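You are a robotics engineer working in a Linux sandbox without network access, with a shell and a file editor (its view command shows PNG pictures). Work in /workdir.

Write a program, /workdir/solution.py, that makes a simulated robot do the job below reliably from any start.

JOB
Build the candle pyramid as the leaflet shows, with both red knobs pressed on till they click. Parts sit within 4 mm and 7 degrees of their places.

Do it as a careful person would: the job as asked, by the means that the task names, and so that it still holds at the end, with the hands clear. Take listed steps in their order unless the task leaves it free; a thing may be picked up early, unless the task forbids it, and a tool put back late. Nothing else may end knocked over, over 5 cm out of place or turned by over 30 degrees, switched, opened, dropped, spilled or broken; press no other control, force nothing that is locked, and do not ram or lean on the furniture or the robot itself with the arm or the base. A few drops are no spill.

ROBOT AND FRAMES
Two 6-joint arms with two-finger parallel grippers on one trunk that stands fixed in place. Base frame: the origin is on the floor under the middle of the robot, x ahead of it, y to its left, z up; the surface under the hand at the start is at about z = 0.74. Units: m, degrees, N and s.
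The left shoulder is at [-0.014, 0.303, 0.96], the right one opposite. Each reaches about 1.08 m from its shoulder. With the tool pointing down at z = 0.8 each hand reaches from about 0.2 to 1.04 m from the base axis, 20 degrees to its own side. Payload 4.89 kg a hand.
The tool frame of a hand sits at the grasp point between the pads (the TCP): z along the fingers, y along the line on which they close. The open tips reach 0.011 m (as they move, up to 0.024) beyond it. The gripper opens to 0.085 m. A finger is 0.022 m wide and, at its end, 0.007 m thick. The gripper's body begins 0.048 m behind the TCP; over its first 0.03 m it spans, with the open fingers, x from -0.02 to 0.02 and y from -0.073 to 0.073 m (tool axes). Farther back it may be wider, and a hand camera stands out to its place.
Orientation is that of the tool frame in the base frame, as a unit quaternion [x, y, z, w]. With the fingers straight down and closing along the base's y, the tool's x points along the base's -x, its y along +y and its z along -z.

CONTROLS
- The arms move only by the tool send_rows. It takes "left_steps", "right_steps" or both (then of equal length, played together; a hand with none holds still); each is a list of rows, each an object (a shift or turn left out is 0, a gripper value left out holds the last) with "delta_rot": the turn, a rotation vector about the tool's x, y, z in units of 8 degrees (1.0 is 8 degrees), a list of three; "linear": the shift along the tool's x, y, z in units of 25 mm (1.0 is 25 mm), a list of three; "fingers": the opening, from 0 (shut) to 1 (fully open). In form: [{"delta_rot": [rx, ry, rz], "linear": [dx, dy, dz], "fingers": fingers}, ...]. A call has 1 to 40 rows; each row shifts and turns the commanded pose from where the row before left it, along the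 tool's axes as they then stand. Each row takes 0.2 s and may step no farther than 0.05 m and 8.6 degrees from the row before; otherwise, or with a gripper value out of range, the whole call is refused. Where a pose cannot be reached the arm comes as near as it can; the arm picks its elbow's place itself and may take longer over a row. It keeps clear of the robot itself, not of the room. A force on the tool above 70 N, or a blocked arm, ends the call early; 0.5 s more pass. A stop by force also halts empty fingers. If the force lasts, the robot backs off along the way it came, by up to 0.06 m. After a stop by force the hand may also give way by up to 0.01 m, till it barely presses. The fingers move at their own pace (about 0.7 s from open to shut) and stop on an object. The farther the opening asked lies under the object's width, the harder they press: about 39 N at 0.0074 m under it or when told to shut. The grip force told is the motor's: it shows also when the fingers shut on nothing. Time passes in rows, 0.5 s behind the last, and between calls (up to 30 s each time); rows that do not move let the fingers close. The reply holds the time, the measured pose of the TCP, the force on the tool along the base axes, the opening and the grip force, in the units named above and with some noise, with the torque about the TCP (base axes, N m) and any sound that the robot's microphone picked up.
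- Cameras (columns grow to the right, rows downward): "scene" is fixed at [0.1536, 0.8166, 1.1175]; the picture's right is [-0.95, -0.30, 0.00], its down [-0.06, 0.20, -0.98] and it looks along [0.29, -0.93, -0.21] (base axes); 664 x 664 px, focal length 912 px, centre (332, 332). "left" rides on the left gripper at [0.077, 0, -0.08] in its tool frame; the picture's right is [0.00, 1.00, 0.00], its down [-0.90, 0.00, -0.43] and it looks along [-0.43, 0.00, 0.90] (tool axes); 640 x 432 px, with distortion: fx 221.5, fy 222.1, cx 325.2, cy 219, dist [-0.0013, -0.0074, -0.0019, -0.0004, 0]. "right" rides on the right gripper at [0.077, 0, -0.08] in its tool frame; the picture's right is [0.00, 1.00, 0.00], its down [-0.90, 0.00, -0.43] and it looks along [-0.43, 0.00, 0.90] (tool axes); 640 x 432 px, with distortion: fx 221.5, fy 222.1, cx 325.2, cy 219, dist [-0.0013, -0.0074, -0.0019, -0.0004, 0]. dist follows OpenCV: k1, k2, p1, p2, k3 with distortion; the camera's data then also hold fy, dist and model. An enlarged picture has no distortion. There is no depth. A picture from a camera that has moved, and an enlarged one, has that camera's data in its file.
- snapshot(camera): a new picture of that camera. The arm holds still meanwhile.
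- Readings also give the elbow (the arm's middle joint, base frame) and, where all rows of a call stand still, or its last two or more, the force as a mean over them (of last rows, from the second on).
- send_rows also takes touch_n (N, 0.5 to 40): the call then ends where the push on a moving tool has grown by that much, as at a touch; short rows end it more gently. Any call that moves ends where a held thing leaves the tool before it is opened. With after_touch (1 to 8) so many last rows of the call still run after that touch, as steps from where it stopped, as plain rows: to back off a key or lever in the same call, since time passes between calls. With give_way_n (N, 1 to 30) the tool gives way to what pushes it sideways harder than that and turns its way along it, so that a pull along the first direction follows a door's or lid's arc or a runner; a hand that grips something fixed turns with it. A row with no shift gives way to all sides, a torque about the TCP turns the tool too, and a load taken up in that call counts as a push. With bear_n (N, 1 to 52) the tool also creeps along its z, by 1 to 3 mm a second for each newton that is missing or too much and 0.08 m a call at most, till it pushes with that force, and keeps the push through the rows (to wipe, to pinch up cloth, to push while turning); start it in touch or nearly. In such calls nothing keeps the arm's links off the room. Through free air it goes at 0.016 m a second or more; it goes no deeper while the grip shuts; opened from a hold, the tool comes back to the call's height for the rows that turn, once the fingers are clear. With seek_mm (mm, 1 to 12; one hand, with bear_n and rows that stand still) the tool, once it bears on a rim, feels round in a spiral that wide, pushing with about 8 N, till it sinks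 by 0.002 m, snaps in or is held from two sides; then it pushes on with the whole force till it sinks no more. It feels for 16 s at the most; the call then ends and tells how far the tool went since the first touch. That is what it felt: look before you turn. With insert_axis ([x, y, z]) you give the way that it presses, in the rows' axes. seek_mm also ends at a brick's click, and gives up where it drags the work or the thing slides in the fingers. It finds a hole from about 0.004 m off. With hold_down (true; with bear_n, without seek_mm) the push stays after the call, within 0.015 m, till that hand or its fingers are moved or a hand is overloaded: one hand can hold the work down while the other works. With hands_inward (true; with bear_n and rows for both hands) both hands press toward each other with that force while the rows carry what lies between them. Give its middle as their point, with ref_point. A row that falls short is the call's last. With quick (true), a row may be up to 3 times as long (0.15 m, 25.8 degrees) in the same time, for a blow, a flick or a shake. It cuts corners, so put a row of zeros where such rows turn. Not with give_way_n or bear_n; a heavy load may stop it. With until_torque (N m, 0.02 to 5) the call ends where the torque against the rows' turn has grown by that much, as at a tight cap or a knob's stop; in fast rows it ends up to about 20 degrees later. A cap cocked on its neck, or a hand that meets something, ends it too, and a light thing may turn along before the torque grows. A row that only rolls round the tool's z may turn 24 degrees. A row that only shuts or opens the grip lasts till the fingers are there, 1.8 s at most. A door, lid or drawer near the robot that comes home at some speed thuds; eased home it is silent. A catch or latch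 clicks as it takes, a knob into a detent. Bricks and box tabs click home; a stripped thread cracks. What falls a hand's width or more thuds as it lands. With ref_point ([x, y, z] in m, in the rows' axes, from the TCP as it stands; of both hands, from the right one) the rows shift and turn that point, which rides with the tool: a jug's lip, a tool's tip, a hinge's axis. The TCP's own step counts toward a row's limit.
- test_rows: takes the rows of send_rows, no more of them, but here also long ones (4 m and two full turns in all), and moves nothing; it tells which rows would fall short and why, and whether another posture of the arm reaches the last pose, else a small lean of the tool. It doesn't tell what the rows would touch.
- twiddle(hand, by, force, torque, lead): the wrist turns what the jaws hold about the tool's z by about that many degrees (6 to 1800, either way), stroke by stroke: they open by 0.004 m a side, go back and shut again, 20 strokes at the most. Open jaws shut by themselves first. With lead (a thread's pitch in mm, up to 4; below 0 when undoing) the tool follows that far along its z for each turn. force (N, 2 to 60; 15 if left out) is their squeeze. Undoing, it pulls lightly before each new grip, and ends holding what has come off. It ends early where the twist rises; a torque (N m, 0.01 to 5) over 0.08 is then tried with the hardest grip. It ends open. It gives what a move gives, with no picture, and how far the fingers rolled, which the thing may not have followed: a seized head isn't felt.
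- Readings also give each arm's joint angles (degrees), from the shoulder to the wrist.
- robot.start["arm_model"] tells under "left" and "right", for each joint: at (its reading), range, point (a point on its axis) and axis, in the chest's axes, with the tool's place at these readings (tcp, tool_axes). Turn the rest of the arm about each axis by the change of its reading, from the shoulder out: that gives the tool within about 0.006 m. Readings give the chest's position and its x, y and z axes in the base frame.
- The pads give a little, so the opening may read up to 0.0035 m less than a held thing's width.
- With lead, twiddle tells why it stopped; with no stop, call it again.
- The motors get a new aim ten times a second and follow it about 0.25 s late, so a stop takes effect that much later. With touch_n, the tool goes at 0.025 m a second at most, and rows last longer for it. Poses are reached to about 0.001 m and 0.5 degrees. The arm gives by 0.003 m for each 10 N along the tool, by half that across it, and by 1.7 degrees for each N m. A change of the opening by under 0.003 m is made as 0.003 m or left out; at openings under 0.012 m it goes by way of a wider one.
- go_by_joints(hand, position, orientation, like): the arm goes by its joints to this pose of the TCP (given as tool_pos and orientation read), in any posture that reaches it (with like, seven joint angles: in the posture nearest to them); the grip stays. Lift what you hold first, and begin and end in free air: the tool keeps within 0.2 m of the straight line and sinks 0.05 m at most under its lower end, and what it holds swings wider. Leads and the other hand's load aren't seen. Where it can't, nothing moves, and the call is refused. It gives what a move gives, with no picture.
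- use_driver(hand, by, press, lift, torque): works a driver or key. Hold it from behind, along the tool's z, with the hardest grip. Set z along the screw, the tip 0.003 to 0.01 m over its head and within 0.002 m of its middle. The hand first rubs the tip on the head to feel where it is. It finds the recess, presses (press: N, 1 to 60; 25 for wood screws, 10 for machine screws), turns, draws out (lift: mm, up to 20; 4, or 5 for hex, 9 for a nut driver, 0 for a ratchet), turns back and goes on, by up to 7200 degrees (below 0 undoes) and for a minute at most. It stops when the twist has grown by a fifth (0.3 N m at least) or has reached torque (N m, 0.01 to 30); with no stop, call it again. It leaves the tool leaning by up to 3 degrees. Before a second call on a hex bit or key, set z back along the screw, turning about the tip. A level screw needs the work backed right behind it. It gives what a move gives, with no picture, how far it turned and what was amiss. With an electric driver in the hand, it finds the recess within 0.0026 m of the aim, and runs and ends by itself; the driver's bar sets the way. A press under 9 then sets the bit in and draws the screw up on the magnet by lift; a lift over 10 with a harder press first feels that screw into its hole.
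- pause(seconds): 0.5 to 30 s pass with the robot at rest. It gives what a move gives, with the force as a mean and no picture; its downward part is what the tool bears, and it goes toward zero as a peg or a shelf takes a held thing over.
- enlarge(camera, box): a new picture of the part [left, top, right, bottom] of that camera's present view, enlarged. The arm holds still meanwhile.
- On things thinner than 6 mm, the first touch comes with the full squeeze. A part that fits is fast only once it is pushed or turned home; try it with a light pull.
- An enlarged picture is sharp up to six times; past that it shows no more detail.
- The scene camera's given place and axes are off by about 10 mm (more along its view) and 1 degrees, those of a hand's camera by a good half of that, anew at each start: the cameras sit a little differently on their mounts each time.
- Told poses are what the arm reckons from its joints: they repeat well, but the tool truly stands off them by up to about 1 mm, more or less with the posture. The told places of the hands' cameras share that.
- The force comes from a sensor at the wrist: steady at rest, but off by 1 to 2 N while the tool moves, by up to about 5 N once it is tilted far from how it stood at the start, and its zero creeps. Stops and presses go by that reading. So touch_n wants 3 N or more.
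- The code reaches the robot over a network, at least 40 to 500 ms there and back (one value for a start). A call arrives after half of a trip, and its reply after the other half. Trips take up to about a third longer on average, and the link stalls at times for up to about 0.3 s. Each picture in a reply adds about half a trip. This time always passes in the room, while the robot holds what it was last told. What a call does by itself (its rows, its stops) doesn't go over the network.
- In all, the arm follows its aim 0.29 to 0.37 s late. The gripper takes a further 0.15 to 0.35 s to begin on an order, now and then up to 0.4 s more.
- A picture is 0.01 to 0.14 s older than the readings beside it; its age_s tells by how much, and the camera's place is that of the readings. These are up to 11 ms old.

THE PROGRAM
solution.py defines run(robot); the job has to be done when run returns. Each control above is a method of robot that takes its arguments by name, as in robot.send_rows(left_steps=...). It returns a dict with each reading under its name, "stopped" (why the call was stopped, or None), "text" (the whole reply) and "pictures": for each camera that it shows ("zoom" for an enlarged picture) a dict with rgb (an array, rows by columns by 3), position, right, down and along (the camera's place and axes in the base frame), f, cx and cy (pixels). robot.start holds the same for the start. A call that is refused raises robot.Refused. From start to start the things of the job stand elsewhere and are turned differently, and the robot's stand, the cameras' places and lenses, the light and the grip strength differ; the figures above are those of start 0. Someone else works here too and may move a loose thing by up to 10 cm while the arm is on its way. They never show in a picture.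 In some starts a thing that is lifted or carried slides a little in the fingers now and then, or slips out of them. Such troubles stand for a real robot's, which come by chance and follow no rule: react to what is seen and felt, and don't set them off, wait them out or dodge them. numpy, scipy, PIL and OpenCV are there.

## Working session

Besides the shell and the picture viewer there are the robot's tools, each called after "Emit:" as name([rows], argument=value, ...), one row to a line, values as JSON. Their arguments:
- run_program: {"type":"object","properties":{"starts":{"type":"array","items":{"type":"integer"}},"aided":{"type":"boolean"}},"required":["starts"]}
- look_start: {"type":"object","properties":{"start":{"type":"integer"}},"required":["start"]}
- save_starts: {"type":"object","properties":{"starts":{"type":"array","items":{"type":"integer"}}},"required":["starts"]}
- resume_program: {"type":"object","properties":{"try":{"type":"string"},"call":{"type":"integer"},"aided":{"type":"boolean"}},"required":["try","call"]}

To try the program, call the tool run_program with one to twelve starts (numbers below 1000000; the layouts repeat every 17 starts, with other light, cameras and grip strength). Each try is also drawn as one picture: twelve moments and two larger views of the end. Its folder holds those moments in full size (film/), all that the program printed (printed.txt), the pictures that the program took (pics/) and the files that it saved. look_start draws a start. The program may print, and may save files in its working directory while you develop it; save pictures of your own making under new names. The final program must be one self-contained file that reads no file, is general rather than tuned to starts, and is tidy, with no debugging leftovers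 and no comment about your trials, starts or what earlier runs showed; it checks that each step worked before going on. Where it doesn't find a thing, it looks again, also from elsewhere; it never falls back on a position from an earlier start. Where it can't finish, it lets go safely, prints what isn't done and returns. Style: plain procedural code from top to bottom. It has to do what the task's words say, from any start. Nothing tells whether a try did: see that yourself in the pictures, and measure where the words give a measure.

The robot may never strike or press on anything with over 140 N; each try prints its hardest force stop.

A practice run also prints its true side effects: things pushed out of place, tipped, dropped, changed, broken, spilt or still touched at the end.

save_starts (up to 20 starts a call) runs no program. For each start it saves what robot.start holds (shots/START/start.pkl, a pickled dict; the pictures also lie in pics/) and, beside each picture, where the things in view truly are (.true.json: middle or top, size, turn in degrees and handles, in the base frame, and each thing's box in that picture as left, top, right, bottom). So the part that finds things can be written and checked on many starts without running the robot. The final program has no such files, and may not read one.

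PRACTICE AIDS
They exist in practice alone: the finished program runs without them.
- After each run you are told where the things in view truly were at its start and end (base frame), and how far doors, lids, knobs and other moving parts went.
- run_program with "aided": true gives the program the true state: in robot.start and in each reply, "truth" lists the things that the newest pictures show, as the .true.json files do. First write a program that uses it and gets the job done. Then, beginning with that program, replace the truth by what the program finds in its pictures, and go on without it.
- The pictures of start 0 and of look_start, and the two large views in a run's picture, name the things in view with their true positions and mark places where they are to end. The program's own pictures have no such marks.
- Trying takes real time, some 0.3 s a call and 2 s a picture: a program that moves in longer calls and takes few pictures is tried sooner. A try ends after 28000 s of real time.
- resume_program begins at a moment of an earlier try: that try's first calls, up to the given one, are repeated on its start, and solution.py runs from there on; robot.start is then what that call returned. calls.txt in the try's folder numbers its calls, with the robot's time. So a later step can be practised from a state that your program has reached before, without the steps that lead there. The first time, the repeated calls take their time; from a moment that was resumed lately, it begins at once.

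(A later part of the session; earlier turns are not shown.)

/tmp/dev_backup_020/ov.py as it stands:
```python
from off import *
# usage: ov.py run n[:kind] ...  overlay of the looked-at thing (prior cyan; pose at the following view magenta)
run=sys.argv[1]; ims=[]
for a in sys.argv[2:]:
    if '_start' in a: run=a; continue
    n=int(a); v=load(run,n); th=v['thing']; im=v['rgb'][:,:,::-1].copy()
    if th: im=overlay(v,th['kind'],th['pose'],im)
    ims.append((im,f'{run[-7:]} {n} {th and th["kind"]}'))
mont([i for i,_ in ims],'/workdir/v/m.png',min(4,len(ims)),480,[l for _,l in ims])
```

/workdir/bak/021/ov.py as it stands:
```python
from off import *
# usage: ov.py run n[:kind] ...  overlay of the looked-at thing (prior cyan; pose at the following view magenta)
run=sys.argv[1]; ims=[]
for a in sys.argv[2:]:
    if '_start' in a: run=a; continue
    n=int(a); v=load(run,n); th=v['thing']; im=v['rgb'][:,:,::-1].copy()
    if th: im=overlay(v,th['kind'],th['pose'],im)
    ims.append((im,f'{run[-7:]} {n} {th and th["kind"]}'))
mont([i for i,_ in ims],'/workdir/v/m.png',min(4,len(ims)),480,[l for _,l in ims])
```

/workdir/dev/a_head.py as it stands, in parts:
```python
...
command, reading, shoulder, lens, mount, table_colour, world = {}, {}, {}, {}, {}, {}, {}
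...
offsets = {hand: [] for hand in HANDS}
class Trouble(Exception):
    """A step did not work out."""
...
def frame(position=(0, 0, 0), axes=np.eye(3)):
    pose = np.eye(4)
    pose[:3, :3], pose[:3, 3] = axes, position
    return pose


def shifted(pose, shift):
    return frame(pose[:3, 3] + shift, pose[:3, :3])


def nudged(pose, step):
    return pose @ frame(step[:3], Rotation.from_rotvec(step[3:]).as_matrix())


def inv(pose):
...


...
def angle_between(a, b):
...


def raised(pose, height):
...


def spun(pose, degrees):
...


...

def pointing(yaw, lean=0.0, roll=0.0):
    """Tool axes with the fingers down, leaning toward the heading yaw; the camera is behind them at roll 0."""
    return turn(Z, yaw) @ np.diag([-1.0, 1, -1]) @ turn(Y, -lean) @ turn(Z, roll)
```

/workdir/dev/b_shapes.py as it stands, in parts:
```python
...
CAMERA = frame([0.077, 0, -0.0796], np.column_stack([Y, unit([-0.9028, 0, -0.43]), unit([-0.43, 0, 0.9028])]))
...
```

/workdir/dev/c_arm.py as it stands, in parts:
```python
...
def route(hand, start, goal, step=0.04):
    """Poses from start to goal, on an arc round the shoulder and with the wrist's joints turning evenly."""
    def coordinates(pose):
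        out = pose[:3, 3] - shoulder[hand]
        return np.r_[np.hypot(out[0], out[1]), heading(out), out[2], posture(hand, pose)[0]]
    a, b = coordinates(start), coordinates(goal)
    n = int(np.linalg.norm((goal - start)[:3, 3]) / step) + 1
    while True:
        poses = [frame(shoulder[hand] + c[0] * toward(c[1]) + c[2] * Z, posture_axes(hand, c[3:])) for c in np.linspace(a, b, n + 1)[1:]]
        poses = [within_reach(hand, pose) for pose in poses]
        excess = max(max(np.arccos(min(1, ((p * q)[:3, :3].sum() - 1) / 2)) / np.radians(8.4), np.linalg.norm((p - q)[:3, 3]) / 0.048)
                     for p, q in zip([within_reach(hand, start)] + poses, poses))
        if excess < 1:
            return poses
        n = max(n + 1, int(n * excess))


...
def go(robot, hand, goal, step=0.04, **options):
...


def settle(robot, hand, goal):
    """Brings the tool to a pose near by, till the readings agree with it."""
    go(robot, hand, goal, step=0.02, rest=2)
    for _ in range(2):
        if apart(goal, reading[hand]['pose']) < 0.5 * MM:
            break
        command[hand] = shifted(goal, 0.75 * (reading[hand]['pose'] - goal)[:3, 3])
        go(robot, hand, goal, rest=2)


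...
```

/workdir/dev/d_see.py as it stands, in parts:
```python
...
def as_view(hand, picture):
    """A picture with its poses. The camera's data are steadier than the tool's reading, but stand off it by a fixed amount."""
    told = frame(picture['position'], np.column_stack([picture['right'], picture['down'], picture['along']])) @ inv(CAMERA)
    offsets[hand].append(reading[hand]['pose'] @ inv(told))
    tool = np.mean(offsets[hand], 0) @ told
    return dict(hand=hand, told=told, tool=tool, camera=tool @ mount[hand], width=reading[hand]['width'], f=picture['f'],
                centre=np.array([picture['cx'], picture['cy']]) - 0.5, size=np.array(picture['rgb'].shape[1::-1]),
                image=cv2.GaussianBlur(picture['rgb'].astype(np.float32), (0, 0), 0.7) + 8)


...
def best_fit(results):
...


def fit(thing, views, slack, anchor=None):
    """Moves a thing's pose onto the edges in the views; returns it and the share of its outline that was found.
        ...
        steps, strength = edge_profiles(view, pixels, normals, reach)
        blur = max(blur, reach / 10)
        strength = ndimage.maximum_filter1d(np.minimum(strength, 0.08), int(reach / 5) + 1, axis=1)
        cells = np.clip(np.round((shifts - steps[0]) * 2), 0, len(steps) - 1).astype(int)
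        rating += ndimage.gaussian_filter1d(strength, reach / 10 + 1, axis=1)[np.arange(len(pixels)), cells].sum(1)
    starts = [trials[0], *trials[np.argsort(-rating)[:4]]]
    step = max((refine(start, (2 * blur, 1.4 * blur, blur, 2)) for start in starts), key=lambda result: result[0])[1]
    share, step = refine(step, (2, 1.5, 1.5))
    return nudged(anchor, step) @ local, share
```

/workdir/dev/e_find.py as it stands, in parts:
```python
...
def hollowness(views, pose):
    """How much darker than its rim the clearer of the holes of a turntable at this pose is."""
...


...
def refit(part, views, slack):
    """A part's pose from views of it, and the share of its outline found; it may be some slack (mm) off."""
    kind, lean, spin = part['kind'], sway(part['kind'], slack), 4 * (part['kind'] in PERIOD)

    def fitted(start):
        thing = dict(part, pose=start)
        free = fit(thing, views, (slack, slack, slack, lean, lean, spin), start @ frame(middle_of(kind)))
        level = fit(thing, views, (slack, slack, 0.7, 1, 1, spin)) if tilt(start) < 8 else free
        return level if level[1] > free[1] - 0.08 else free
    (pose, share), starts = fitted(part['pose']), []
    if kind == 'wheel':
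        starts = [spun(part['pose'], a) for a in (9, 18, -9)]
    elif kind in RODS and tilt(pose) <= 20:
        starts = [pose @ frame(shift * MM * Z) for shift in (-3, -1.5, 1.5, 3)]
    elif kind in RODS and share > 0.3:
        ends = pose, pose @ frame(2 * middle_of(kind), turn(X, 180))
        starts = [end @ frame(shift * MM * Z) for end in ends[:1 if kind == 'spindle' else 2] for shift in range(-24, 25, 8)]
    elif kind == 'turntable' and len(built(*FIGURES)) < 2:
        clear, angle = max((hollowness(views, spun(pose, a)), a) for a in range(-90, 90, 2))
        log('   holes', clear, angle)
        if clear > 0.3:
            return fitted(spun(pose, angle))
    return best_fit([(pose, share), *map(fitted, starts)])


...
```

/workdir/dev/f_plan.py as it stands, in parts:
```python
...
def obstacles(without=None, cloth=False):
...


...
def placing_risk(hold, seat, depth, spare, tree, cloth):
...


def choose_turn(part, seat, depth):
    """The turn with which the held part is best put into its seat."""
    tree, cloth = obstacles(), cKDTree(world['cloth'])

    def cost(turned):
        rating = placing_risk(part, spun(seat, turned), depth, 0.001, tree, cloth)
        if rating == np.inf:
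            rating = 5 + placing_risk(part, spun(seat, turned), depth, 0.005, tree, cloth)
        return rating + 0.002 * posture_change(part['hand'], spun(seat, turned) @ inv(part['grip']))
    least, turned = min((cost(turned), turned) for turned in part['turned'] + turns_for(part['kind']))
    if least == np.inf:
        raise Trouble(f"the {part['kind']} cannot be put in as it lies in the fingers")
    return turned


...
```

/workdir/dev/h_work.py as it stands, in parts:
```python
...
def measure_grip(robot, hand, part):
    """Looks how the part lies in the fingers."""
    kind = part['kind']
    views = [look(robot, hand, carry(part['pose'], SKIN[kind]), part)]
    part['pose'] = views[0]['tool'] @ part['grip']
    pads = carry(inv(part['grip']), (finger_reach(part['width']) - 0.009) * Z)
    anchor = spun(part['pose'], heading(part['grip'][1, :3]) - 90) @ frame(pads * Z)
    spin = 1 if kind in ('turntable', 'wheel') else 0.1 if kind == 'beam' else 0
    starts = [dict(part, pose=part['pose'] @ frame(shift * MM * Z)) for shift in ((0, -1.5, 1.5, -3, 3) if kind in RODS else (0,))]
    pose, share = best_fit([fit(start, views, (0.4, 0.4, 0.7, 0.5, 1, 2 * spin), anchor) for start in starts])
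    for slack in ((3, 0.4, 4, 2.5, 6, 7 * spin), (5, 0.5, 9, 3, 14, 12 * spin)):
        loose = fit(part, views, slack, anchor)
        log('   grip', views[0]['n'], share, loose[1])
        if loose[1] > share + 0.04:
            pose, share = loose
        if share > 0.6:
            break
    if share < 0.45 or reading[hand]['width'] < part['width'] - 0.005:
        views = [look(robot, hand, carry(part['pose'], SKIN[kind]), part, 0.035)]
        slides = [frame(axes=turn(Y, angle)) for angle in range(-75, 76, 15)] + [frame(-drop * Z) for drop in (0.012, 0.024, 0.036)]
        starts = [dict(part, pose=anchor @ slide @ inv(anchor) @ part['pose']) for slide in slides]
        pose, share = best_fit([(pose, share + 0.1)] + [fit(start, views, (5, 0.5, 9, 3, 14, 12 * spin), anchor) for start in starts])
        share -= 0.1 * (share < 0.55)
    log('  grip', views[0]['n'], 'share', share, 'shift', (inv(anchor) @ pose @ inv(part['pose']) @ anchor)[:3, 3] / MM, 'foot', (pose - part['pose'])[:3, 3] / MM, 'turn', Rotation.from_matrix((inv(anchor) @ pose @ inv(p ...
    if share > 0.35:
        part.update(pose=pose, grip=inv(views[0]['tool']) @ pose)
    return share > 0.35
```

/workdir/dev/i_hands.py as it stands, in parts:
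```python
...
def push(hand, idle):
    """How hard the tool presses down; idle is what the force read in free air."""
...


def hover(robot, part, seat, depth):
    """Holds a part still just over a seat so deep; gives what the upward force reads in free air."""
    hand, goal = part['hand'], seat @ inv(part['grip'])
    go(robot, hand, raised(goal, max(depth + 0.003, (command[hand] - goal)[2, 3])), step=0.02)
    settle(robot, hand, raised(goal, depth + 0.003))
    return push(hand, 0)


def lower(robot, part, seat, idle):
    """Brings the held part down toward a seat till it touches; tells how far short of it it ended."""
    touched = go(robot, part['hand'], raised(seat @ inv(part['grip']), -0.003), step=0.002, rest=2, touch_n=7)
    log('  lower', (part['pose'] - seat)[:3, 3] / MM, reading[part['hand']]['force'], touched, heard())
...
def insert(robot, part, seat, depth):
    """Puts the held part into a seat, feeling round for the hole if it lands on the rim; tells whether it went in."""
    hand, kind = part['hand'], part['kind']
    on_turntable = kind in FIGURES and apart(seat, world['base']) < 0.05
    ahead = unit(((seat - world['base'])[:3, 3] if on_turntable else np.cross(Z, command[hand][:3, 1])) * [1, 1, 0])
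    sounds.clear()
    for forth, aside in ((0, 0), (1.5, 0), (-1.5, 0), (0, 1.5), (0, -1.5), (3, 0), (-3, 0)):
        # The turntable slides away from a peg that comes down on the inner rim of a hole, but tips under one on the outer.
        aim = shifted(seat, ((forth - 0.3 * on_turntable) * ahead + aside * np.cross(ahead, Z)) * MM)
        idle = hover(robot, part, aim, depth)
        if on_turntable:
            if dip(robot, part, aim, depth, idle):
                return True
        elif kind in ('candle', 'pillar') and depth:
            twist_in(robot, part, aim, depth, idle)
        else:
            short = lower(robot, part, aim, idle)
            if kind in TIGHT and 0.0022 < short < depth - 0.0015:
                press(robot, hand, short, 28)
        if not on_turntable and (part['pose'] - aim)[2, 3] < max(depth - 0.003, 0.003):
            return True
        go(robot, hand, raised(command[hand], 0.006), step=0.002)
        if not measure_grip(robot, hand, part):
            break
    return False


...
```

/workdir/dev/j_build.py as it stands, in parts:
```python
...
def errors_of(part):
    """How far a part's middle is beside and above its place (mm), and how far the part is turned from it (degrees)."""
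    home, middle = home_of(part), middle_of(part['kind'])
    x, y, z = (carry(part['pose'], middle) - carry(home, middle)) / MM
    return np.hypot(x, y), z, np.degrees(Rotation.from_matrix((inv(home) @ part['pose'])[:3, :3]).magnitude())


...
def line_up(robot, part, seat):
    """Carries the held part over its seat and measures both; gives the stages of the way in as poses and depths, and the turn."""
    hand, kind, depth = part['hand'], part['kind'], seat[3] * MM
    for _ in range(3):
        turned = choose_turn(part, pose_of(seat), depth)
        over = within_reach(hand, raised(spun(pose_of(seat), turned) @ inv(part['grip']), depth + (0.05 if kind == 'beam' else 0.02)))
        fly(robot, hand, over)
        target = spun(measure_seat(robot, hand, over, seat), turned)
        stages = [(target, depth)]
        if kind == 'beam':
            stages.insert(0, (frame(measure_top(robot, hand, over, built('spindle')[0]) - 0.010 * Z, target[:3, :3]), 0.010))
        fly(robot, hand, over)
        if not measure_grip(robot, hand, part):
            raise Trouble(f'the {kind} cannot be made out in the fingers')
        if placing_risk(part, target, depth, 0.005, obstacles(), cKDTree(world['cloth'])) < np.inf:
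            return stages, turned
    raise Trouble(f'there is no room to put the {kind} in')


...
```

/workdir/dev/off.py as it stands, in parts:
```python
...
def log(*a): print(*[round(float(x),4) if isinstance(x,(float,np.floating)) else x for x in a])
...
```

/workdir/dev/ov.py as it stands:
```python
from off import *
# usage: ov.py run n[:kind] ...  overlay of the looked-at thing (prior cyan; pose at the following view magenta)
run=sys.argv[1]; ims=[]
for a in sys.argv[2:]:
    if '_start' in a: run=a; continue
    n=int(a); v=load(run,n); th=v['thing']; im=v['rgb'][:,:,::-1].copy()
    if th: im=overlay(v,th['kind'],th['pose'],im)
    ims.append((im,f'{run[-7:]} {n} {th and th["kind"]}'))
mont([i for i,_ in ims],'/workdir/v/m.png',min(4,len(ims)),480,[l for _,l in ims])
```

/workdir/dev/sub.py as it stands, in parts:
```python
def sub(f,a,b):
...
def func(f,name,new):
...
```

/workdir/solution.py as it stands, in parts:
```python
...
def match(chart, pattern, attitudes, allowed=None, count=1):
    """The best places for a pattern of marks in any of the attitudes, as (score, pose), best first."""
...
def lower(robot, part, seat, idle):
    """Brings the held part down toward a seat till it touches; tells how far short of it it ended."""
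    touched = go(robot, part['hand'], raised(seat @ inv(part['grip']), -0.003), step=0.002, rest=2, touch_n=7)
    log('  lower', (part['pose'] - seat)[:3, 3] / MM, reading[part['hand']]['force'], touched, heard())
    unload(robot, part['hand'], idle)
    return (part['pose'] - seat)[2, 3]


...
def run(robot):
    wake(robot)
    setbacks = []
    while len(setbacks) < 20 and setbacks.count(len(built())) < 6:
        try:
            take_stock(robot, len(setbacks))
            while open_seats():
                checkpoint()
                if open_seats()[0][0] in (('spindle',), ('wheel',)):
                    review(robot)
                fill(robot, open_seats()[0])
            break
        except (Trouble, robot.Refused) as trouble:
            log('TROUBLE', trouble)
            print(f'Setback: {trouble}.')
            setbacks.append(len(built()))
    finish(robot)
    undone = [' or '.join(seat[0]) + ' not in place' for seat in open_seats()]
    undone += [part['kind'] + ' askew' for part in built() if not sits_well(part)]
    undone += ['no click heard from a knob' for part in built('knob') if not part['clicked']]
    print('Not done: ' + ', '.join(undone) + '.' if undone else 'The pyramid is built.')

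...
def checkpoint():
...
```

```bash
cd /workdir/dev && mkdir -p ../bak/064 && cp [a-k]_*.py ../bak/064/ && cat > /tmp/e.py <<'P'
from sub import *
sub('a_head.py','''def shifted(pose, shift):''','''def rigid(pose):
    """A pose with its axes made square again."""
    return frame(pose[:3, 3], Rotation.from_matrix(pose[:3, :3]).as_matrix())


def shifted(pose, shift):''')
sub('a_head.py','''def pointing(yaw''','''def swivel(a, b):
    """The angle of the turn that leads from one pose to another."""
    return np.degrees(np.arccos(np.clip(((a * b)[:3, :3].sum() - 1) / 2, -1, 1)))


def pointing(yaw''')
sub('d_see.py','''told = frame(picture['position'], np.column_stack([picture['right'], picture['down'], picture['along']])) @ inv(CAMERA)''',
 '''told = rigid(frame(picture['position'], np.column_stack([picture['right'], picture['down'], picture['along']]))) @ inv(CAMERA)''')
sub('d_see.py','tool = np.mean(offsets[hand], 0) @ told','tool = rigid(np.mean(offsets[hand], 0) @ told)')
sub('d_see.py','return nudged(anchor, step) @ local, share','return rigid(nudged(anchor, step) @ local), share')
sub('c_arm.py','''    n = int(np.linalg.norm((goal - start)[:3, 3]) / step) + 1''','''    n = int(max(np.linalg.norm((goal - start)[:3, 3]), 0.0025 * swivel(start, goal)) / step) + 1''')
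sub('c_arm.py','''max(np.arccos(min(1, ((p * q)[:3, :3].sum() - 1) / 2)) / np.radians(8.4), np.linalg.norm((p - q)[:3, 3]) / 0.048)
                     for p, q in''','''max(swivel(p, q) / 8.4, np.linalg.norm((p - q)[:3, 3]) / 0.048) for p, q in''')
sub('e_find.py','''        clear, angle = max((hollowness(views, spun(pose, a)), a) for a in range(-90, 90, 2))
        log('   holes', clear, angle)
        if clear > 0.3:
            return fitted(spun(pose, angle))
''','''        angles = np.arange(-90, 90, 2)
        clear = np.array([hollowness(views, spun(pose, a)) for a in angles])
        angles = angles[(clear > max(0.3, 0.6 * clear.max())) & (clear == ndimage.maximum_filter1d(clear, 11, mode='wrap'))]
        log('   holes', clear.max(), angles)
        if len(angles):
            return best_fit([fitted(spun(pose, a)) for a in angles])
''')
sub('h_work.py','''        pose, share = best_fit([(pose, share + 0.1)] + [fit(start, views, (5, 0.5, 9, 3, 14, 12 * spin), anchor) for start in starts])
        share -= 0.1 * (share < 0.55)
''','''        slid = best_fit([fit(start, views, (5, 0.5, 9, 3, 14, 12 * spin), anchor) for start in starts])
        if slid[1] > max(0.5, share + 0.1):
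            pose, share = slid
''')
func('i_hands.py','hover','''
def hover(robot, part, seat, depth):
    """Holds a part still just over a seat so deep; gives what the upward force reads in free air."""
    hand, goal = part['hand'], seat @ inv(part['grip'])
    if angle_between(goal[:3, 2], command[hand][:3, 2]) > 6 and not room_for(part, seat, depth):
        raise Trouble(f"the {part['kind']} has slid too far in the fingers")
    if go(robot, hand, raised(goal, max(depth + 0.003, (command[hand] - goal)[2, 3])), step=0.005, touch_n=12):
        raise Trouble(f"something is in the way of the {part['kind']}")
    settle(robot, hand, raised(goal, depth + 0.003))
    return push(hand, 0)
''')
sub('f_plan.py','''def choose_turn(''','''def room_for(part, seat, depth):
    return placing_risk(part, seat, depth, 0.005, obstacles(), cKDTree(world['cloth'])) < np.inf


def choose_turn(''')
sub('j_build.py','''if placing_risk(part, target, depth, 0.005, obstacles(), cKDTree(world['cloth'])) < np.inf:''','if room_for(part, target, depth):')
sub('i_hands.py','(3, 0), (-3, 0)):','(3, 0), (-3, 0))[:3 if on_turntable else 7]:')
sub('j_build.py','''    for _ in range(2):
        stages, turned = line_up''','''    for _ in range(3):
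        stages, turned = line_up''')
sub('j_build.py','''return np.hypot(x, y), z, np.degrees(Rotation.from_matrix((inv(home) @ part['pose'])[:3, :3]).magnitude())''','''return np.hypot(x, y), z, swivel(home, part['pose'])''')
P
PYTHONPATH=. python3 /tmp/e.py && ./build.sh && python3 lint.py ../solution.py; grep -n "CAMERA =" -A3 b_shapes.py; cat off.py; grep -n "wheel\|TROUBLE\|down\|shut" ../runs/064_start341/log.txt | tail -40
```

```text
2141 ../solution.py
unused globals {'os'}
150:CAMERA = frame([0.077, 0, -0.0796], np.column_stack([Y, unit([-0.9028, 0, -0.43]), unit([-0.43, 0, 0.9028])]))
151-BULK = MM * np.array([(0, 0, 0, 30), (0, 45, -50, 20), (0, -45, -50, 20), (0, 0, -100, 45), (0, 0, -170, 42),
152-                      (82, 0, -102, 25), (-44, 0, -105, 25)])
153-
import glob,sys,pickle,json,time
for _f in sorted(glob.glob('/workdir/dev/[a-k]_*.py')): exec(compile(open(_f).read(),_f,'exec'))
np.set_printoptions(precision=4,suppress=True,linewidth=200)
def log(*a): print(*[round(float(x),4) if isinstance(x,(float,np.floating)) else x for x in a])
shoulder.update(left=np.array([.06,.42,.96]),right=np.array([.06,-.42,.96])); mount.update(left=CAMERA,right=CAMERA)
def load(run,n):
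    f=glob.glob(f'/workdir/runs/{run}/v{n:03d}.pkl')[0]
    d=pickle.load(open(f,'rb')); d['rgb']=cv2.imread(f[:-4]+'.png')[:,:,::-1].copy()
    d['image']=cv2.GaussianBlur(d['rgb'].astype(np.float32),(0,0),0.7)+8
    d['size']=np.array(d['rgb'].shape[1::-1])
    if 'near' not in d: d['near']=depth_map(d)
    return d
def draw(view,pts,im=None,col=(0,255,0),scale=1):
    if im is None: im=cv2.resize(view['rgb'][:,:,::-1],None,fx=scale,fy=scale,interpolation=cv2.INTER_CUBIC)
    for u in project(view,pts): cv2.circle(im,tuple(np.round(((u+.5)*scale-.5)*16).astype(int).clip(-99999,99999).tolist()),12,col,-1,cv2.LINE_AA,4)
    return im
def overlay(view,kind,pose,im=None,col=(255,255,0),scale=1,others=()):
    P=carry(pose,outline(kind,carry(inv(pose),view['camera'][:3,3])/MM)[:,:3]*MM)
    return draw(view,P[in_sight(view,P)],im,col,scale)
def truth(s):
    T={}
    for c in ('scene','left','right'):
        for t in json.load(open(f'/workdir/shots/{s%17}/pics/000_{c}.true.json'))['things']: T[(t['name'],tuple(t['centre']))]=t
    return list(T.values())
sys.path.append('/workdir')
from mont import mont
def state(run):
    d=glob.glob(f'/workdir/runs/{run}')[0]
    st=pickle.load(open(d+'/state.pkl','rb')); mount.update(st['mount']); table_colour.update(st['table']); world.clear(); world['base']=st['base']; parts.clear(); shoulder.update(st['shoulder'])
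    import re
    ns=[int(x) for l in open(d+'/log.txt') if 'overview' in l for x in re.findall(r'\d+',l.split('overview')[1])]
    V=[load(run,n) for n in ns]
    for h in HANDS: learn_table_colour(h,[v for v in V if v['hand']==h])
    return V
NAMES={'thin candle':'candle','turned pillar':'pillar','wooden tree':'tree','wooden snowman':'snowman','thin spindle':'spindle','white turntable':'turntable','green beam':'beam','vane wheel':'wheel','round knob':'knob'}
MID={'candle':31.5,'pillar':66,'tree':27.5,'snowman':26.5,'spindle':70,'turntable':19.5,'beam':6,'wheel':20,'knob':10.5}
def err(s,kind,pose):
    c=carry(pose,MID[kind]*MM*Z); T=[t for t in truth(s) if NAMES.get(t['name'])==kind]
    if not T: return -1.
    return min(np.linalg.norm(c-t['centre']) for t in T)/MM
for _h in HANDS: lens[_h]=dict(f=221.5,centre=np.array([325.,219]),size=np.array([640,432])); command[_h]=frame([.4,-.6*SIDE[_h],1.06],pointing(0)); reading[_h]=dict(pose=command[_h],width=.085,squeeze=0)
def scatter(sets,title='',W=620,H=520):
    A=np.vstack([s[0] for s in sets if len(s[0])]); lo,hi=A.min(0),A.max(0); pad=(hi-lo)*.04+1e-9; lo=lo-pad; hi=hi+pad
    im=np.full((H,W,3),255,np.uint8); f=lambda p:(int((p[0]-lo[0])/(hi[0]-lo[0])*W),int(H-(p[1]-lo[1])/(hi[1]-lo[1])*H))
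    for k in (0,1):
        st=10**np.floor(np.log10((hi-lo)[k]/3)); st*=5 if (hi-lo)[k]/st>20 else 2 if (hi-lo)[k]/st>12 else 1
        for x in np.arange(np.ceil(lo[k]/st)*st,hi[k],st):
            a,b=((x,lo[1]),(x,hi[1])) if k==0 else ((lo[0],x),(hi[0],x)); cv2.line(im,f(a),f(b),(220,220,220)); cv2.putText(im,f'{x:.3g}',(f(a)[0]+2,f(a)[1]-3),0,.4,(0,0,0))
    for P,c,r in sets:
        for p in P: cv2.circle(im,f(p),r,c,-1)
    cv2.putText(im,title,(200,14),0,.55,(0,0,0)); return im
def loadstate(run,call):
    S,t=pickle.load(open(f'/workdir/runs/{run}/state{call}.pkl','rb'))
    for k in S:
        if isinstance(S[k],dict): globals()[k].clear(); globals()[k].update(S[k])
        else: globals()[k][:]=S[k]
    for p in parts:
        if 'seat' in p: p['seat']=next(s for s in SEATS if s[0]==p['seat'][0] and s[2][:2]==p['seat'][2][:2])
def dry():
    g=globals(); g['test']=lambda *a:''
    def send(robot,hand,poses,width=None,**k):
        for i,p in enumerate(poses):
            a,s,l=posture(hand,p); print('   ',i+1,hand,p[:3,3].round(3),a.round(),round(s,3),reachable(hand,p),'wrist',l[0,:3].round(2))
        if poses: command[hand]=poses[-1]; reading[hand]['pose']=poses[-1]
    g['send']=send
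    class Stop(Exception): pass
    def look(*a,**k): print('look'); return None
    g['look']=look
def loadview(run,call,n):
    loadstate(run,call); d=pickle.load(open(f'/workdir/runs/{run}/v{n:03d}.pkl','rb'))
    world.update(d['world']); parts[:]=d['parts']
    for p in parts:
        if 'seat' in p: p['seat']=next(s for s in SEATS if s[0]==p['seat'][0] and s[2][:2]==p['seat'][2][:2])
    return d
def plot(centre,half=0.2,extra=(),S=500):
    im=np.full((S,S,3),255,np.uint8); f=lambda P:np.int32((np.asarray(centre[:2])-P[:,:2])[:,::-1]/half*S/2+S/2)
    for u in f(world['table']): cv2.circle(im,tuple(u.tolist()),1,(220,220,220),-1)
    for u in f(world['cloth']): cv2.circle(im,tuple(u.tolist()),1,(0,140,0),-1)
    P=obstacles().data; P=P[np.argsort(P[:,2])]
    for u,z in zip(f(P),P[:,2]):
        t=min(1,(z-.74)/.14); cv2.circle(im,tuple(u.tolist()),1,(int(255*(1-t)),int(160*(1-t)),int(255*t)),-1)
    for Q,c in extra:
        for u in f(np.atleast_2d(Q)): cv2.circle(im,tuple(u.tolist()),2,c,-1)
    return im
340:[1354|883]   shut 0.0 [-0.2 -0.2 -0.3] [0.36 0.09 0.02]
341:[1356|884] TROUBLE the fingers did not get round the wheel
359:[1415|920]   adopt wheel (0, 0, 137) 0.1 [1.13 4.98 4.89]
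370:[1415|920]   found wheel [(0.65, [0.716, 0.238, 0.76], 0), (0.3, [0.734, 0.248, 0.76], 0), (0.3, [0.554, 0.123, 0.76], 0)]
371:[1415|920]   last wheel 0.44
373:[1415|920]   stray wheel 0.37 [0.72 0.24 0.76] 0.56
396:[1459|929] wheel (0, 0, 137) left ('slant', 0, 'wide', 18, 'firm', np.float64(11.0), 'cost', np.float64(0.07)) 
397:[1476|935]   inspect wheel [176, 177] share 0.18 moved [-0.05 -0.93 -0.07] at [0.72 0.24 0.74] tilt 0.46
399:[1482|941]   again wheel [178, 179] share 0.67 moved [-4.47 -3.82 15.66] tilt 0.21
400:[1482|941] wheel (0, 0, 137) left ('slant', 0, 'wide', 18, 'firm', np.float64(11.0), 'cost', np.float64(0.0)) 
401:[1506|948]   shut 0.0 [-0.2  0.1 -0.3] [-0.06  0.25  0.06]
402:[1507|949] TROUBLE the fingers did not get round the wheel
420:[1566|989]   adopt wheel (0, 0, 137) 0.12 [0.91 9.94 1.02]
431:[1566|989]   found wheel [(0.62, [0.719, 0.238, 0.76], 0), (0.39, [0.559, 0.126, 0.76], 0), (0.31, [0.604, 0.166, 0.76], 0)]
432:[1566|989]   last wheel 0.43
434:[1566|989]   stray wheel 0.39 [0.72 0.24 0.76] 0.34
457:[1610|998] wheel (0, 0, 137) left ('slant', 0, 'wide', 18, 'firm', np.float64(11.0), 'cost', np.float64(0.16)) 
458:[1632|1004]   inspect wheel [194, 195] share 0.2 moved [ 3.1  -3.27  0.05] at [0.73 0.24 0.74] tilt 0.26
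460:[1639|1010]   again wheel [196, 197] share 0.4 moved [-6.12 -2.91 15.72] tilt 0.13
461:[1639|1010] wheel (0, 0, 137) left ('slant', 0, 'wide', 18, 'firm', np.float64(11.0), 'cost', np.float64(0.01)) 
462:[1664|1017]   shut 0.0 [-0.1  0.5 -0.1] [ 0.06 -0.67  0.24]
463:[1665|1018] TROUBLE the fingers did not get round the wheel
481:[1724|1054]   adopt wheel (0, 0, 137) 0.11 [3.13 9.94 0.42]
492:[1724|1054]   found wheel [(0.62, [0.716, 0.238, 0.76], 0), (0.41, [0.599, 0.163, 0.76], 0), (0.38, [0.714, 0.006, 0.76], 0)]
493:[1724|1054]   last wheel 0.4
495:[1724|1054]   stray wheel 0.39 [0.72 0.24 0.76] 0.52
518:[1768|1063] wheel (0, 0, 137) left ('slant', 0, 'wide', 18, 'firm', np.float64(11.0), 'cost', np.float64(0.18)) 
519:[1785|1069]   inspect wheel [211, 212] share 0.18 moved [-5.13 -9.3   0.3 ] at [0.72 0.23 0.74] tilt 0.37
521:[1791|1075]   again wheel [213, 214] share 0.69 moved [-4.43 -3.95 15.37] tilt 0.15
522:[1791|1075] wheel (0, 0, 137) left ('slant', 0, 'wide', 18, 'firm', np.float64(11.0), 'cost', np.float64(0.23)) 
523:[1812|1081]   shut 0.0 [-0.1  0.2  0.9] [-0.28  0.04  0.18]
524:[1813|1082] TROUBLE the fingers did not get round the wheel
542:[1872|1119]   adopt wheel (0, 0, 137) 0.12 [ 4.03 -0.16  1.07]
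553:[1872|1119]   found wheel [(0.64, [0.719, 0.238, 0.76], 0), (0.32, [0.556, 0.126, 0.76], 0), (0.28, [0.604, 0.163, 0.76], 0)]
554:[1872|1119]   last wheel 0.51
577:[1915|1128] wheel (0, 0, 137) left ('slant', 0, 'wide', 18, 'firm', np.float64(11.0), 'cost', np.float64(0.24)) 
578:[1936|1134]   inspect wheel [228, 229] share 0.62 moved [-6.58 -4.4  12.76] at [0.72 0.24 0.76] tilt 0.05
579:[1936|1134] wheel (0, 0, 137) left ('slant', 0, 'wide', 18, 'firm', np.float64(11.0), 'cost', np.float64(0.02)) 
580:[1949|1141]   shut 0.0 [-0.2  0.7 -0.4] [-0.18 -0.   -0.29]
581:[1950|1142] TROUBLE the fingers did not get round the wheel
```

```bash
cd /workdir/dev && python3 ov.py 064_start341 176 177 178 179; cat b_shapes.py; sed -n 300,340p ../runs/064_start341/log.txt | cut -c1-200
```

```text
# ---------------------------------------------------------------- shapes

def circle(x, y, z, radius, n=32):
    """Points and tangents of a level circle."""
    a = np.arange(n) * 2 * np.pi / n
    ring = np.column_stack([np.cos(a), np.sin(a), 0 * a])
    return np.hstack([[x, y, z] + radius * ring, ring[:, [1, 0, 2]] * [-1, 1, 0]])


def lines(corners, n=10, closed=True):
    """Points and tangents along the lines from corner to corner."""
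    corners, t = np.asarray(corners, float), (np.arange(n)[:, None] + 0.5) / n
    ends = zip(corners if closed else corners[:-1], np.roll(corners, -1, 0))
    return np.vstack([np.hstack([a + (b - a) * t, np.tile(unit(b - a), (n, 1))]) for a, b in ends])


def rectangle(half_x, half_y, z):
    return [(half_x, half_y, z), (-half_x, half_y, z), (-half_x, -half_y, z), (half_x, -half_y, z)]


def regular(n, radius, z, first=0.0):
    return [radius * toward(first + 360 * k / n) + z * Z for k in range(n)]


def grid(*ranges, step=2.0):
    axes = [np.linspace(a, b, int(np.ceil((b - a) / step)) + 1) for a, b in ranges]
    return np.stack(np.meshgrid(*axes), -1).reshape(-1, len(axes))


def box_skin(half_x, half_y, low, high, step=2.0):
    points = grid((-half_x, half_x), (-half_y, half_y), (low, high), step=step)
    return points[(abs(points[:, 0]) == half_x) | (abs(points[:, 1]) == half_y) | np.isin(points[:, 2], (low, high))]


def turned_skin(profile, step=2.0):
    corners = np.array([(0, profile[0][1]), *profile, (0, profile[-1][1])], float)
    rings = [np.linspace(a, b, int(np.linalg.norm(b - a) / step) + 2)[1:] for a, b in zip(corners, corners[1:])]
    return np.vstack([circle(0, 0, z, r, int(2 * np.pi * r / step) + 1)[:, :3] for r, z in np.vstack(rings)])


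def turned_outline(profile, eye, creases=()):
    """Points and tangents of the outline that a turned shape shows to the eye, and of the creases at these heights."""
    profile = np.array([(0, profile[0][1]), *profile, (0, profile[-1][1])], float)
    along = unit(np.diff(profile, axis=0))
    normals, bearing, far = along[:, ::-1] * [1, -1], np.arctan2(eye[1], eye[0]), np.hypot(eye[0], eye[1])
    spacing = max(1.0, (profile[-1, 1] - profile[0, 1]) / 70)
    curves = []
    for i, (nr, nz) in enumerate(normals):
        (r, z), end = profile[i], profile[i + 1]
        grazing = (nr * r - nz * (eye[2] - z)) / max(nr * far, 1e-9)
        n = int(np.linalg.norm(end - profile[i]) / spacing)
        if abs(grazing) < 1 and n:
            line = profile[i] + (end - profile[i]) * (np.arange(n)[:, None] + 0.5) / n
            for a in bearing + np.arccos(grazing) * np.array([1, -1]):
                plane = np.array([[np.cos(a), np.sin(a), 0], Z])
                curves.append(np.hstack([line @ plane, np.tile(along[i] @ plane, (n, 1))]))
        if i:
            ring = circle(0, 0, z, r, int(np.clip(6 * r / spacing, 32, 64)))
            below, above = ((ring[:, :2] @ eye[:2] / r - r) * m[0] + (eye[2] - z) * m[1] > 0 for m in normals[i - 1:i + 1])
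            bulges = normals[i - 1] @ along[i] < 0
            curves.append(ring[(below != above) & bulges | (below | above) & (z in creases)])
    return unhidden(np.vstack(curves), profile, eye)


def unhidden(curves, profile, eye):
    """Those points of the curves that the turned shape does not hide from the eye."""
    profile = np.array(profile, float)
    ray = curves[:, None, :3] + unit(eye - curves[:, :3])[:, None] * np.geomspace(0.7, 120, 40)[:, None]
    radius = np.interp(ray[..., 2], profile[:, 1] + 1e-4 * np.arange(len(profile)), profile[:, 0], left=0, right=0)
    return curves[~(np.hypot(ray[..., 0], ray[..., 1]) < radius - 0.1).any(1)]


def facing(curves, eye):
    """Tells where the outer side of an anticlockwise level curve faces the eye."""
    return (np.cross(curves[:, 3:], Z) * (eye - curves[:, :3])).sum(1) > 0


CUPS = [(51, 51), (-51, 51), (-51, -51), (51, -51)]
POSTS = [(70, 0), (-70, 0)]
NICHES = [(0, 33), (0, -33)]
PEG = [(3, 0), (4, 1.3), (4, 7)]
PROFILE = {
    'tree': PEG + [(9, 7), (9, 12), (13, 12), (13, 21), (8, 28), (11, 28), (11, 33), (5, 41), (7.5, 41), (1, 55)],
    'snowman': PEG + [(9, 7), (10, 10), (12.5, 14), (12.5, 22), (10.5, 26.3), (7.5, 29), (8.5, 30.5), (7.3, 32),
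                      (8.5, 34.5), (9, 37.7), (8.1, 40.8), (6.2, 43.6), (9, 43.6), (9, 45.5), (6, 45.5), (6, 53)],
    'candle': [(5.8, 0), (7, 1.8), (7, 56), (2, 63), (0.65, 63), (0.65, 69)],
    'pillar': [(3.7, 0), (4.85, 1.8), (4.85, 10), (9, 10), (9, 21), (7.5, 25.6), (9, 31.5), (7.5, 37.5), (9, 43), (9, 75),
               (7.5, 80), (9, 85), (9, 110), (4, 110), (4, 130), (2.7, 132)],
    'spindle': [(3, 0), (4, 1.5), (4, 138.5), (3, 140)],
    'turntable': [(8.6, 0), (10, 2), (10, 11), (50.5, 11), (50.5, 19), (11, 19), (11, 38), (10, 39)],
    'knob': [(8, 0), (11.3, 4.6), (12, 12.6), (9, 18.8), (3, 21)],
    'wheel': [(14, 0), (14, 20), (9, 22), (9, 38.7), (7.7, 40)]}
CREASES = {'tree': (12,), 'snowman': (29, 32), 'knob': (0, 18.8)}
VANE = [(15, -3.4, 11.1), (78.2, -13.2, 4.9), (82.1, -0.3, 13.1), (78.3, 13.2, 19.9), (15, 3.4, 13.1)]
PLATE = {'small board': (85, 115), 'large board': (135, 140)}
LEAFLET = np.array([(0, 210, 2), (0, -210, 2), (155, -210, 282), (155, 210, 282)])


def outline(kind, eye):
    """Points (mm) and tangents of the edges that a thing shows to an eye at this place in its frame."""
    if kind == 'base':
        rings = [(x, y, 1.4, 14.9, 7.6) for x, y in CUPS] + [(0, 0, 2.2, 21.9, 10.7)]
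        outer, inner = (np.vstack([circle(*ring[:3], ring[k]) for ring in rings]) for k in (3, 4))
        return np.vstack([outer[~facing(outer, eye)], inner[facing(inner, eye)], lines(regular(8, 99.55, 0, 22.5), 14),
                          *[circle(x, y, 0, 5.15) for x, y in POSTS]])
    if kind in PLATE:
        return lines(rectangle(*PLATE[kind], 0), 40)
    if kind == 'leaflet':
        return lines(LEAFLET, 40)
    if kind == 'beam':
        top, low = lines(rectangle(85, 12, 12), 24), lines(rectangle(85, 12, 0), 24)
        return np.vstack([top[~facing(top, eye)], low[facing(low, eye)], *[circle(x, 0, 12, 4.8) for x in (-70, 0, 70)]])
    if kind == 'turntable':
        hub = PROFILE[kind][5:]
        top, low = (lines(regular(16, 51, z, 11.25), 5) for z in (19, 11))
        disc = np.vstack([top[~facing(top, eye)], low[facing(low, eye)], *[circle(x, y, 19, 4.4) for x, y in NICHES]])
        return np.vstack([turned_outline(hub, eye, (19,)), circle(0, 0, 39, 4.5), unhidden(disc, hub, eye)])
    curves = turned_outline(PROFILE[kind], eye, CREASES.get(kind, ()))
    if kind == 'knob' and eye[2] < -0.2 * np.linalg.norm(eye):
        return np.vstack([curves, circle(0, 0, 0, 4.3, 48)])
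    if kind == 'wheel':
        vanes = np.vstack([lines(np.array(VANE) @ turn(Z, 36 * k).T, 4, closed=False) for k in range(10)])
        return np.vstack([curves[curves[:, 2] > 15], unhidden(vanes, PROFILE[kind], eye)])
    return curves


def make_skin(kind):
    """Points (m) all over a thing's surface."""
    if kind == 'base':
        points = grid((-92, 92), (-92, 92), (1, 1), step=2.5)
        rim = [lines(regular(8, 99.55, z, 22.5), 32)[:, :3] for z in (0, -4, -8, -12, -16)]
        return np.vstack([points[abs(points[:, :2]).sum(1) < 130], *rim]) * MM
    if kind in PLATE:
        points = box_skin(*PLATE[kind], -18, 0, 2.5)
        return points[points[:, 2] > -18] * MM
    if kind == 'leaflet':
        return (LEAFLET[1] + grid((0, 1), (0, 1), step=0.015) @ (LEAFLET[[0, 2]] - LEAFLET[1])) * MM
    if kind == 'beam':
        return box_skin(85, 12, 0, 12) * MM
    points = turned_skin(PROFILE[kind])
    if kind == 'wheel':
        vane = np.vstack([np.linspace(VANE[0], VANE[1], 20) * (1 - t) + np.linspace(VANE[4], VANE[3], 20) * t
                          for t in np.linspace(0, 1, 7)] + [VANE])
        points = np.vstack([points] + [vane @ turn(Z, 36 * k).T for k in range(10)])
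    return points * MM


SKIN = {kind: make_skin(kind) for kind in [*PROFILE, *PLATE, 'beam', 'base', 'leaflet']}
CAMERA = frame([0.077, 0, -0.0796], np.column_stack([Y, unit([-0.9028, 0, -0.43]), unit([-0.43, 0, 0.9028])]))
BULK = MM * np.array([(0, 0, 0, 30), (0, 45, -50, 20), (0, -45, -50, 20), (0, 0, -100, 45), (0, 0, -170, 42),
                      (82, 0, -102, 25), (-44, 0, -105, 25)])


def finger_reach(width):
    """How far the finger tips stand beyond the TCP at this opening."""
    return np.interp(width, [0.008, 0.026, 0.038, 0.060, 0.085], [0.024, 0.0232, 0.022, 0.018, 0.011])


@functools.lru_cache(maxsize=64)
def hand_balls(width):
    """The gripper as balls (x, y, z, radius) in the tool frame."""
    half, tip = width / 2 / MM, finger_reach(width) / MM
    finger = [(x, half + y, tip - 0.5, 0.5) for x in (-10.5, 0, 10.5) for y in (0.5, 6.5)]
    finger += [(x, half + 3.5, tip - z, 3.5) for x in (-7.5, -2.5, 2.5, 7.5) for z in (3.5, 8, 13, 20, 27, 34)]
    finger += [(x, half + 9.5, tip - z, 4) for x in (-4, 4) for z in (10.5, 17, 24, 31, 38)]
    for x, t in itertools.product((-10, 10), np.linspace(0, 1, 5)):
        finger += [(x, half + 8 + t * (6 - half), tip - 45 - t * (tip + 36), 8),
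                   (x, half + 23 + t * (37 - 0.8 * half), tip - 53 - t * (35 + 0.3 * half), 9)]
    finger += [(x, y, -z, 15) for x in (-4, 4) for y, z in ((9, 63), (28, 82), (12, 88))]
    finger += [(x, y, -53.5, 6) for x in (-15, 15) for y in (0, 8, 16)]
    body = [(0, 0, -z, 40) for z in (128, 150, 175, 200)] + [(*(24 * toward(a))[:2], -116, 15) for a in range(0, 360, 45)]
    body += [(82, 0, -102, 21), (52, 0, -116, 12), (-44, 0, -96, 21), (-44, 0, -114, 21)]
    return np.vstack([finger, np.multiply(finger, [1, -1, 1, 1]), body]) * MM

[1264|857] large board 0.65 0.99
[1264|857]   found turntable [(0.26, [0.706, 0.236, 0.761], 13), (0.26, [0.579, 0.023, 0.779], 13)]
[1264|857]   last turntable 1
[1264|857]   found beam [(0.37, [0.641, 0.373, 0.746], 0), (0.37, [0.569, 0.361, 0.746], 0)]
[1264|857]   last beam 1
[1264|857]   found candle [(0.0, [0.089, -0.482, 0.782], 0), (0.0, [0.089, -0.482, 0.782], 0)]
[1264|857]   last candle 1
[1264|857]   found knob [(0.0, [0.089, -0.482, 0.75], 0), (0.0, [0.089, -0.482, 0.75], 0)]
[1264|857]   last knob 1
[1264|857]   found wheel [(0.64, [0.711, 0.236, 0.76], 0), (0.43, [0.731, 0.241, 0.76], 0), (0.39, [0.606, 0.163, 0.778], 0)]
[1264|857]   last wheel 0.4
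[1264|857]    near 0.7 [(0.38, 0), (0.29, 0), (0.17, 8), (0.14, 17), (0.1, 41)]
[1264|857]   stray wheel 0.38 [0.71 0.24 0.76] 0.33
[1264|857]   found spindle [(0.3, [0.646, -0.029, 0.762], 90), (0.29, [0.739, 0.031, 0.744], 90)]
[1264|857]   last spindle 1
[1264|857]   found pillar [(0.32, [0.736, 0.086, 0.749], 90), (0.27, [0.549, 0.133, 0.749], 90)]
[1264|857]   last pillar 1
[1264|857]   found tree [(0.31, [0.516, 0.446, 0.752], 99), (0.3, [0.581, 0.326, 0.752], 99)]
[1264|857]   last tree 1
[1264|857]   found snowman [(0.37, [0.614, 0.093, 0.776], 60), (0.32, [0.666, 0.053, 0.77], 99)]
[1264|857]   last snowman 1
[1308|866] review [156, 157, 158] 0.95 [ 0.11  0.16 -0.02]
[1308|866]   review snowman 0.87 [0.75 0.65 0.45]
[1308|866]   review tree 0.77 [ 0.88 -0.11  0.55]
[1308|866]   review turntable 0.83 [0.43 0.38 0.87]
[1308|866]   review candle 0.92 [ 0.32 -2.23  3.88]
[1308|866]   review candle 0.86 [1.39 0.75 4.47]
[1308|866]   review candle 0.91 [ 0.3  -0.57  0.46]
[1308|866]   review candle 0.92 [0.52 0.55 0.32]
[1308|866]   review pillar 0.76 [0.42 0.81 0.02]
[1308|866]   review pillar 0.62 [0.31 0.4  0.15]
[1308|866]   review spindle 0.9 [0.81 0.51 0.2 ]
[1308|866]   review beam 0.73 [0.66 0.51 0.44]
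[1308|866]   review knob 0.84 [ 0.28 -0.04  0.86]
[1308|866]   review knob 0.9 [ 0.38 -0.26  0.42]
[1308|866] wheel (0, 0, 137) left ('slant', 0, 'wide', 18, 'firm', np.float64(11.0), 'cost', np.float64(0.01)) 
[1328|872]   inspect wheel [159, 160] share 0.18 moved [ 0.7  -3.97  0.1 ] at [0.72 0.24 0.74] tilt 0.77
[1334|878]    near 0.83 [(0.41, 0), (0.41, 0), (0.25, 0), (0.23, 0), (0.12, 31)]
[1334|878]   again wheel [161, 162] share 0.69 moved [-4.44 -3.   15.62] tilt 0.07
[1334|878] wheel (0, 0, 137) left ('slant', 0, 'wide', 18, 'firm', np.float64(11.0), 'cost', np.float64(0.01)) 
[1354|883]   shut 0.0 [-0.2 -0.2 -0.3] [0.36 0.09 0.02]
```

View /workdir/v/m.png

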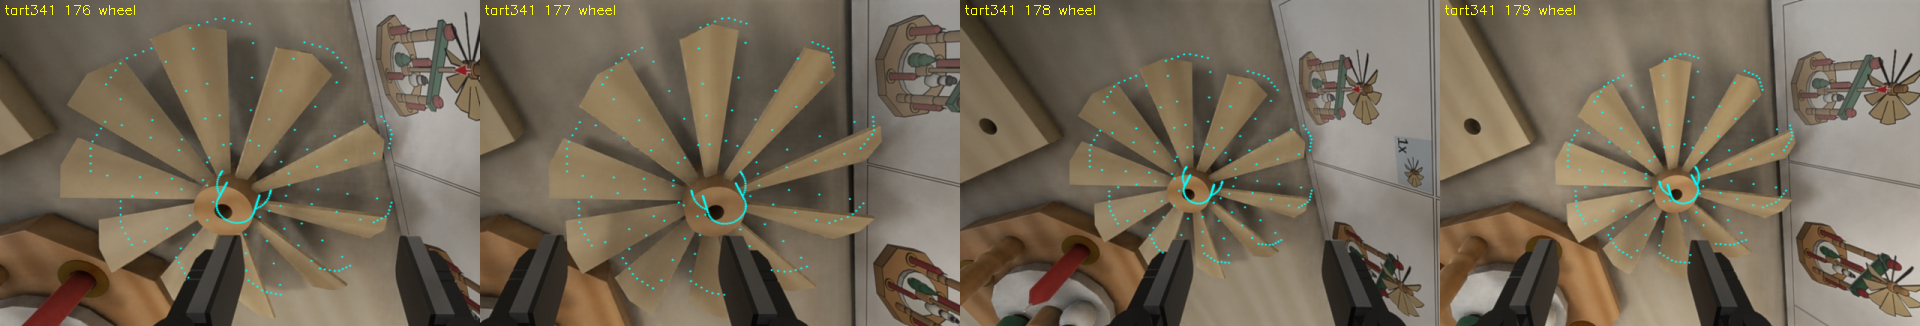

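```bash
cd /workdir/dev && cat lint.py; cat > final.py <<'P'
import glob,re,sys
s=''.join(open(f).read() for f in sorted(glob.glob('/workdir/dev/[a-k]_*.py')))
out=[]
for l in s.split('\n'):
    t=l.strip()
    if t.startswith('log(') or re.match(r'if .*: log\(',t) or t=='checkpoint()' or t.startswith('twists.'): continue
    out.append(l)
s='\n'.join(out)
s=s.replace("    touched = go(robot, part['hand'], raised(seat @ inv(part['grip']), -0.003)","    go(robot, part['hand'], raised(seat @ inv(part['grip']), -0.003)")
s=re.sub(r'\n+(?=# -{20})','\n\n\n',s).rstrip()+'\n'
assert 'log(' not in s.replace('np.log(','')
open(sys.argv[1] if len(sys.argv)>1 else '/workdir/solution.py','w').write(s)
print(len(s.split('\n')),'lines; longest',max(map(len,s.split('\n'))))
P
python3 final.py /tmp/final.py && python3 lint.py /tmp/final.py; python3 -m pyflakes /tmp/final.py; awk 'length>150' /tmp/final.py | wc -l; awk 'length>140' /tmp/final.py | wc -l;  awk 'length>120' /tmp/final.py | wc -l; cd ../runs; grep -c "   lost" 0[3-6]*/log.txt | grep -v ":0"; ls -d 0[3-6]*_start* | wc -l
```

```text
import ast,builtins,sys
t=ast.parse(open(sys.argv[1]).read()); G=set(dir(builtins))
for n in t.body:
    for m in ast.walk(n) if not isinstance(n,(ast.FunctionDef,ast.ClassDef)) else [n]:
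        if isinstance(m,(ast.FunctionDef,ast.ClassDef)): G.add(m.name)
        elif isinstance(m,ast.Name) and isinstance(m.ctx,ast.Store): G.add(m.id)
        elif isinstance(m,ast.alias): G.add((m.asname or m.name).split('.')[0])
used=set()
for f in t.body:
    L=set(); U=set()
    for m in ast.walk(f):
        if isinstance(m,ast.Name): (L if isinstance(m.ctx,ast.Store) else U).add(m.id)
        elif isinstance(m,ast.arg): L.add(m.arg)
        elif isinstance(m,ast.FunctionDef) and m is not f: L.add(m.name)
        elif isinstance(m,ast.ExceptHandler) and m.name: L.add(m.name)
    used|=U
    if U-L-G: print('undefined in',getattr(f,'name','top'),U-L-G)
    if isinstance(f,ast.FunctionDef):
        if L-U-{'_'}: print('unused in',f.name,L-U-{'_'})
        if '-s' in sys.argv and L&(G-set(dir(builtins))): print('shadows in',f.name,L&(G-set(dir(builtins))))
print('unused globals',G-used-set(dir(builtins)))
2052 lines; longest 156
unused in secure {'turned'}
unused globals {'run'}
2
14
107
036_start215/log.txt:1
050_start307/log.txt:1
050_start308/log.txt:1
050_start311/log.txt:1
053_start307/log.txt:1
054_start307/log.txt:1
061_start313/log.txt:2
061_start315/log.txt:4
062_start317/log.txt:2
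062_start325/log.txt:1
063_start334/log.txt:1
063_start336/log.txt:2
063_start338/log.txt:1
063_start339/log.txt:1
063_start341/log.txt:4
063_start342/log.txt:3
064_start336/log.txt:2
064_start338/log.txt:1
064_start339/log.txt:2
064_start341/log.txt:2
59
python3.13: No module named pyflakes
```

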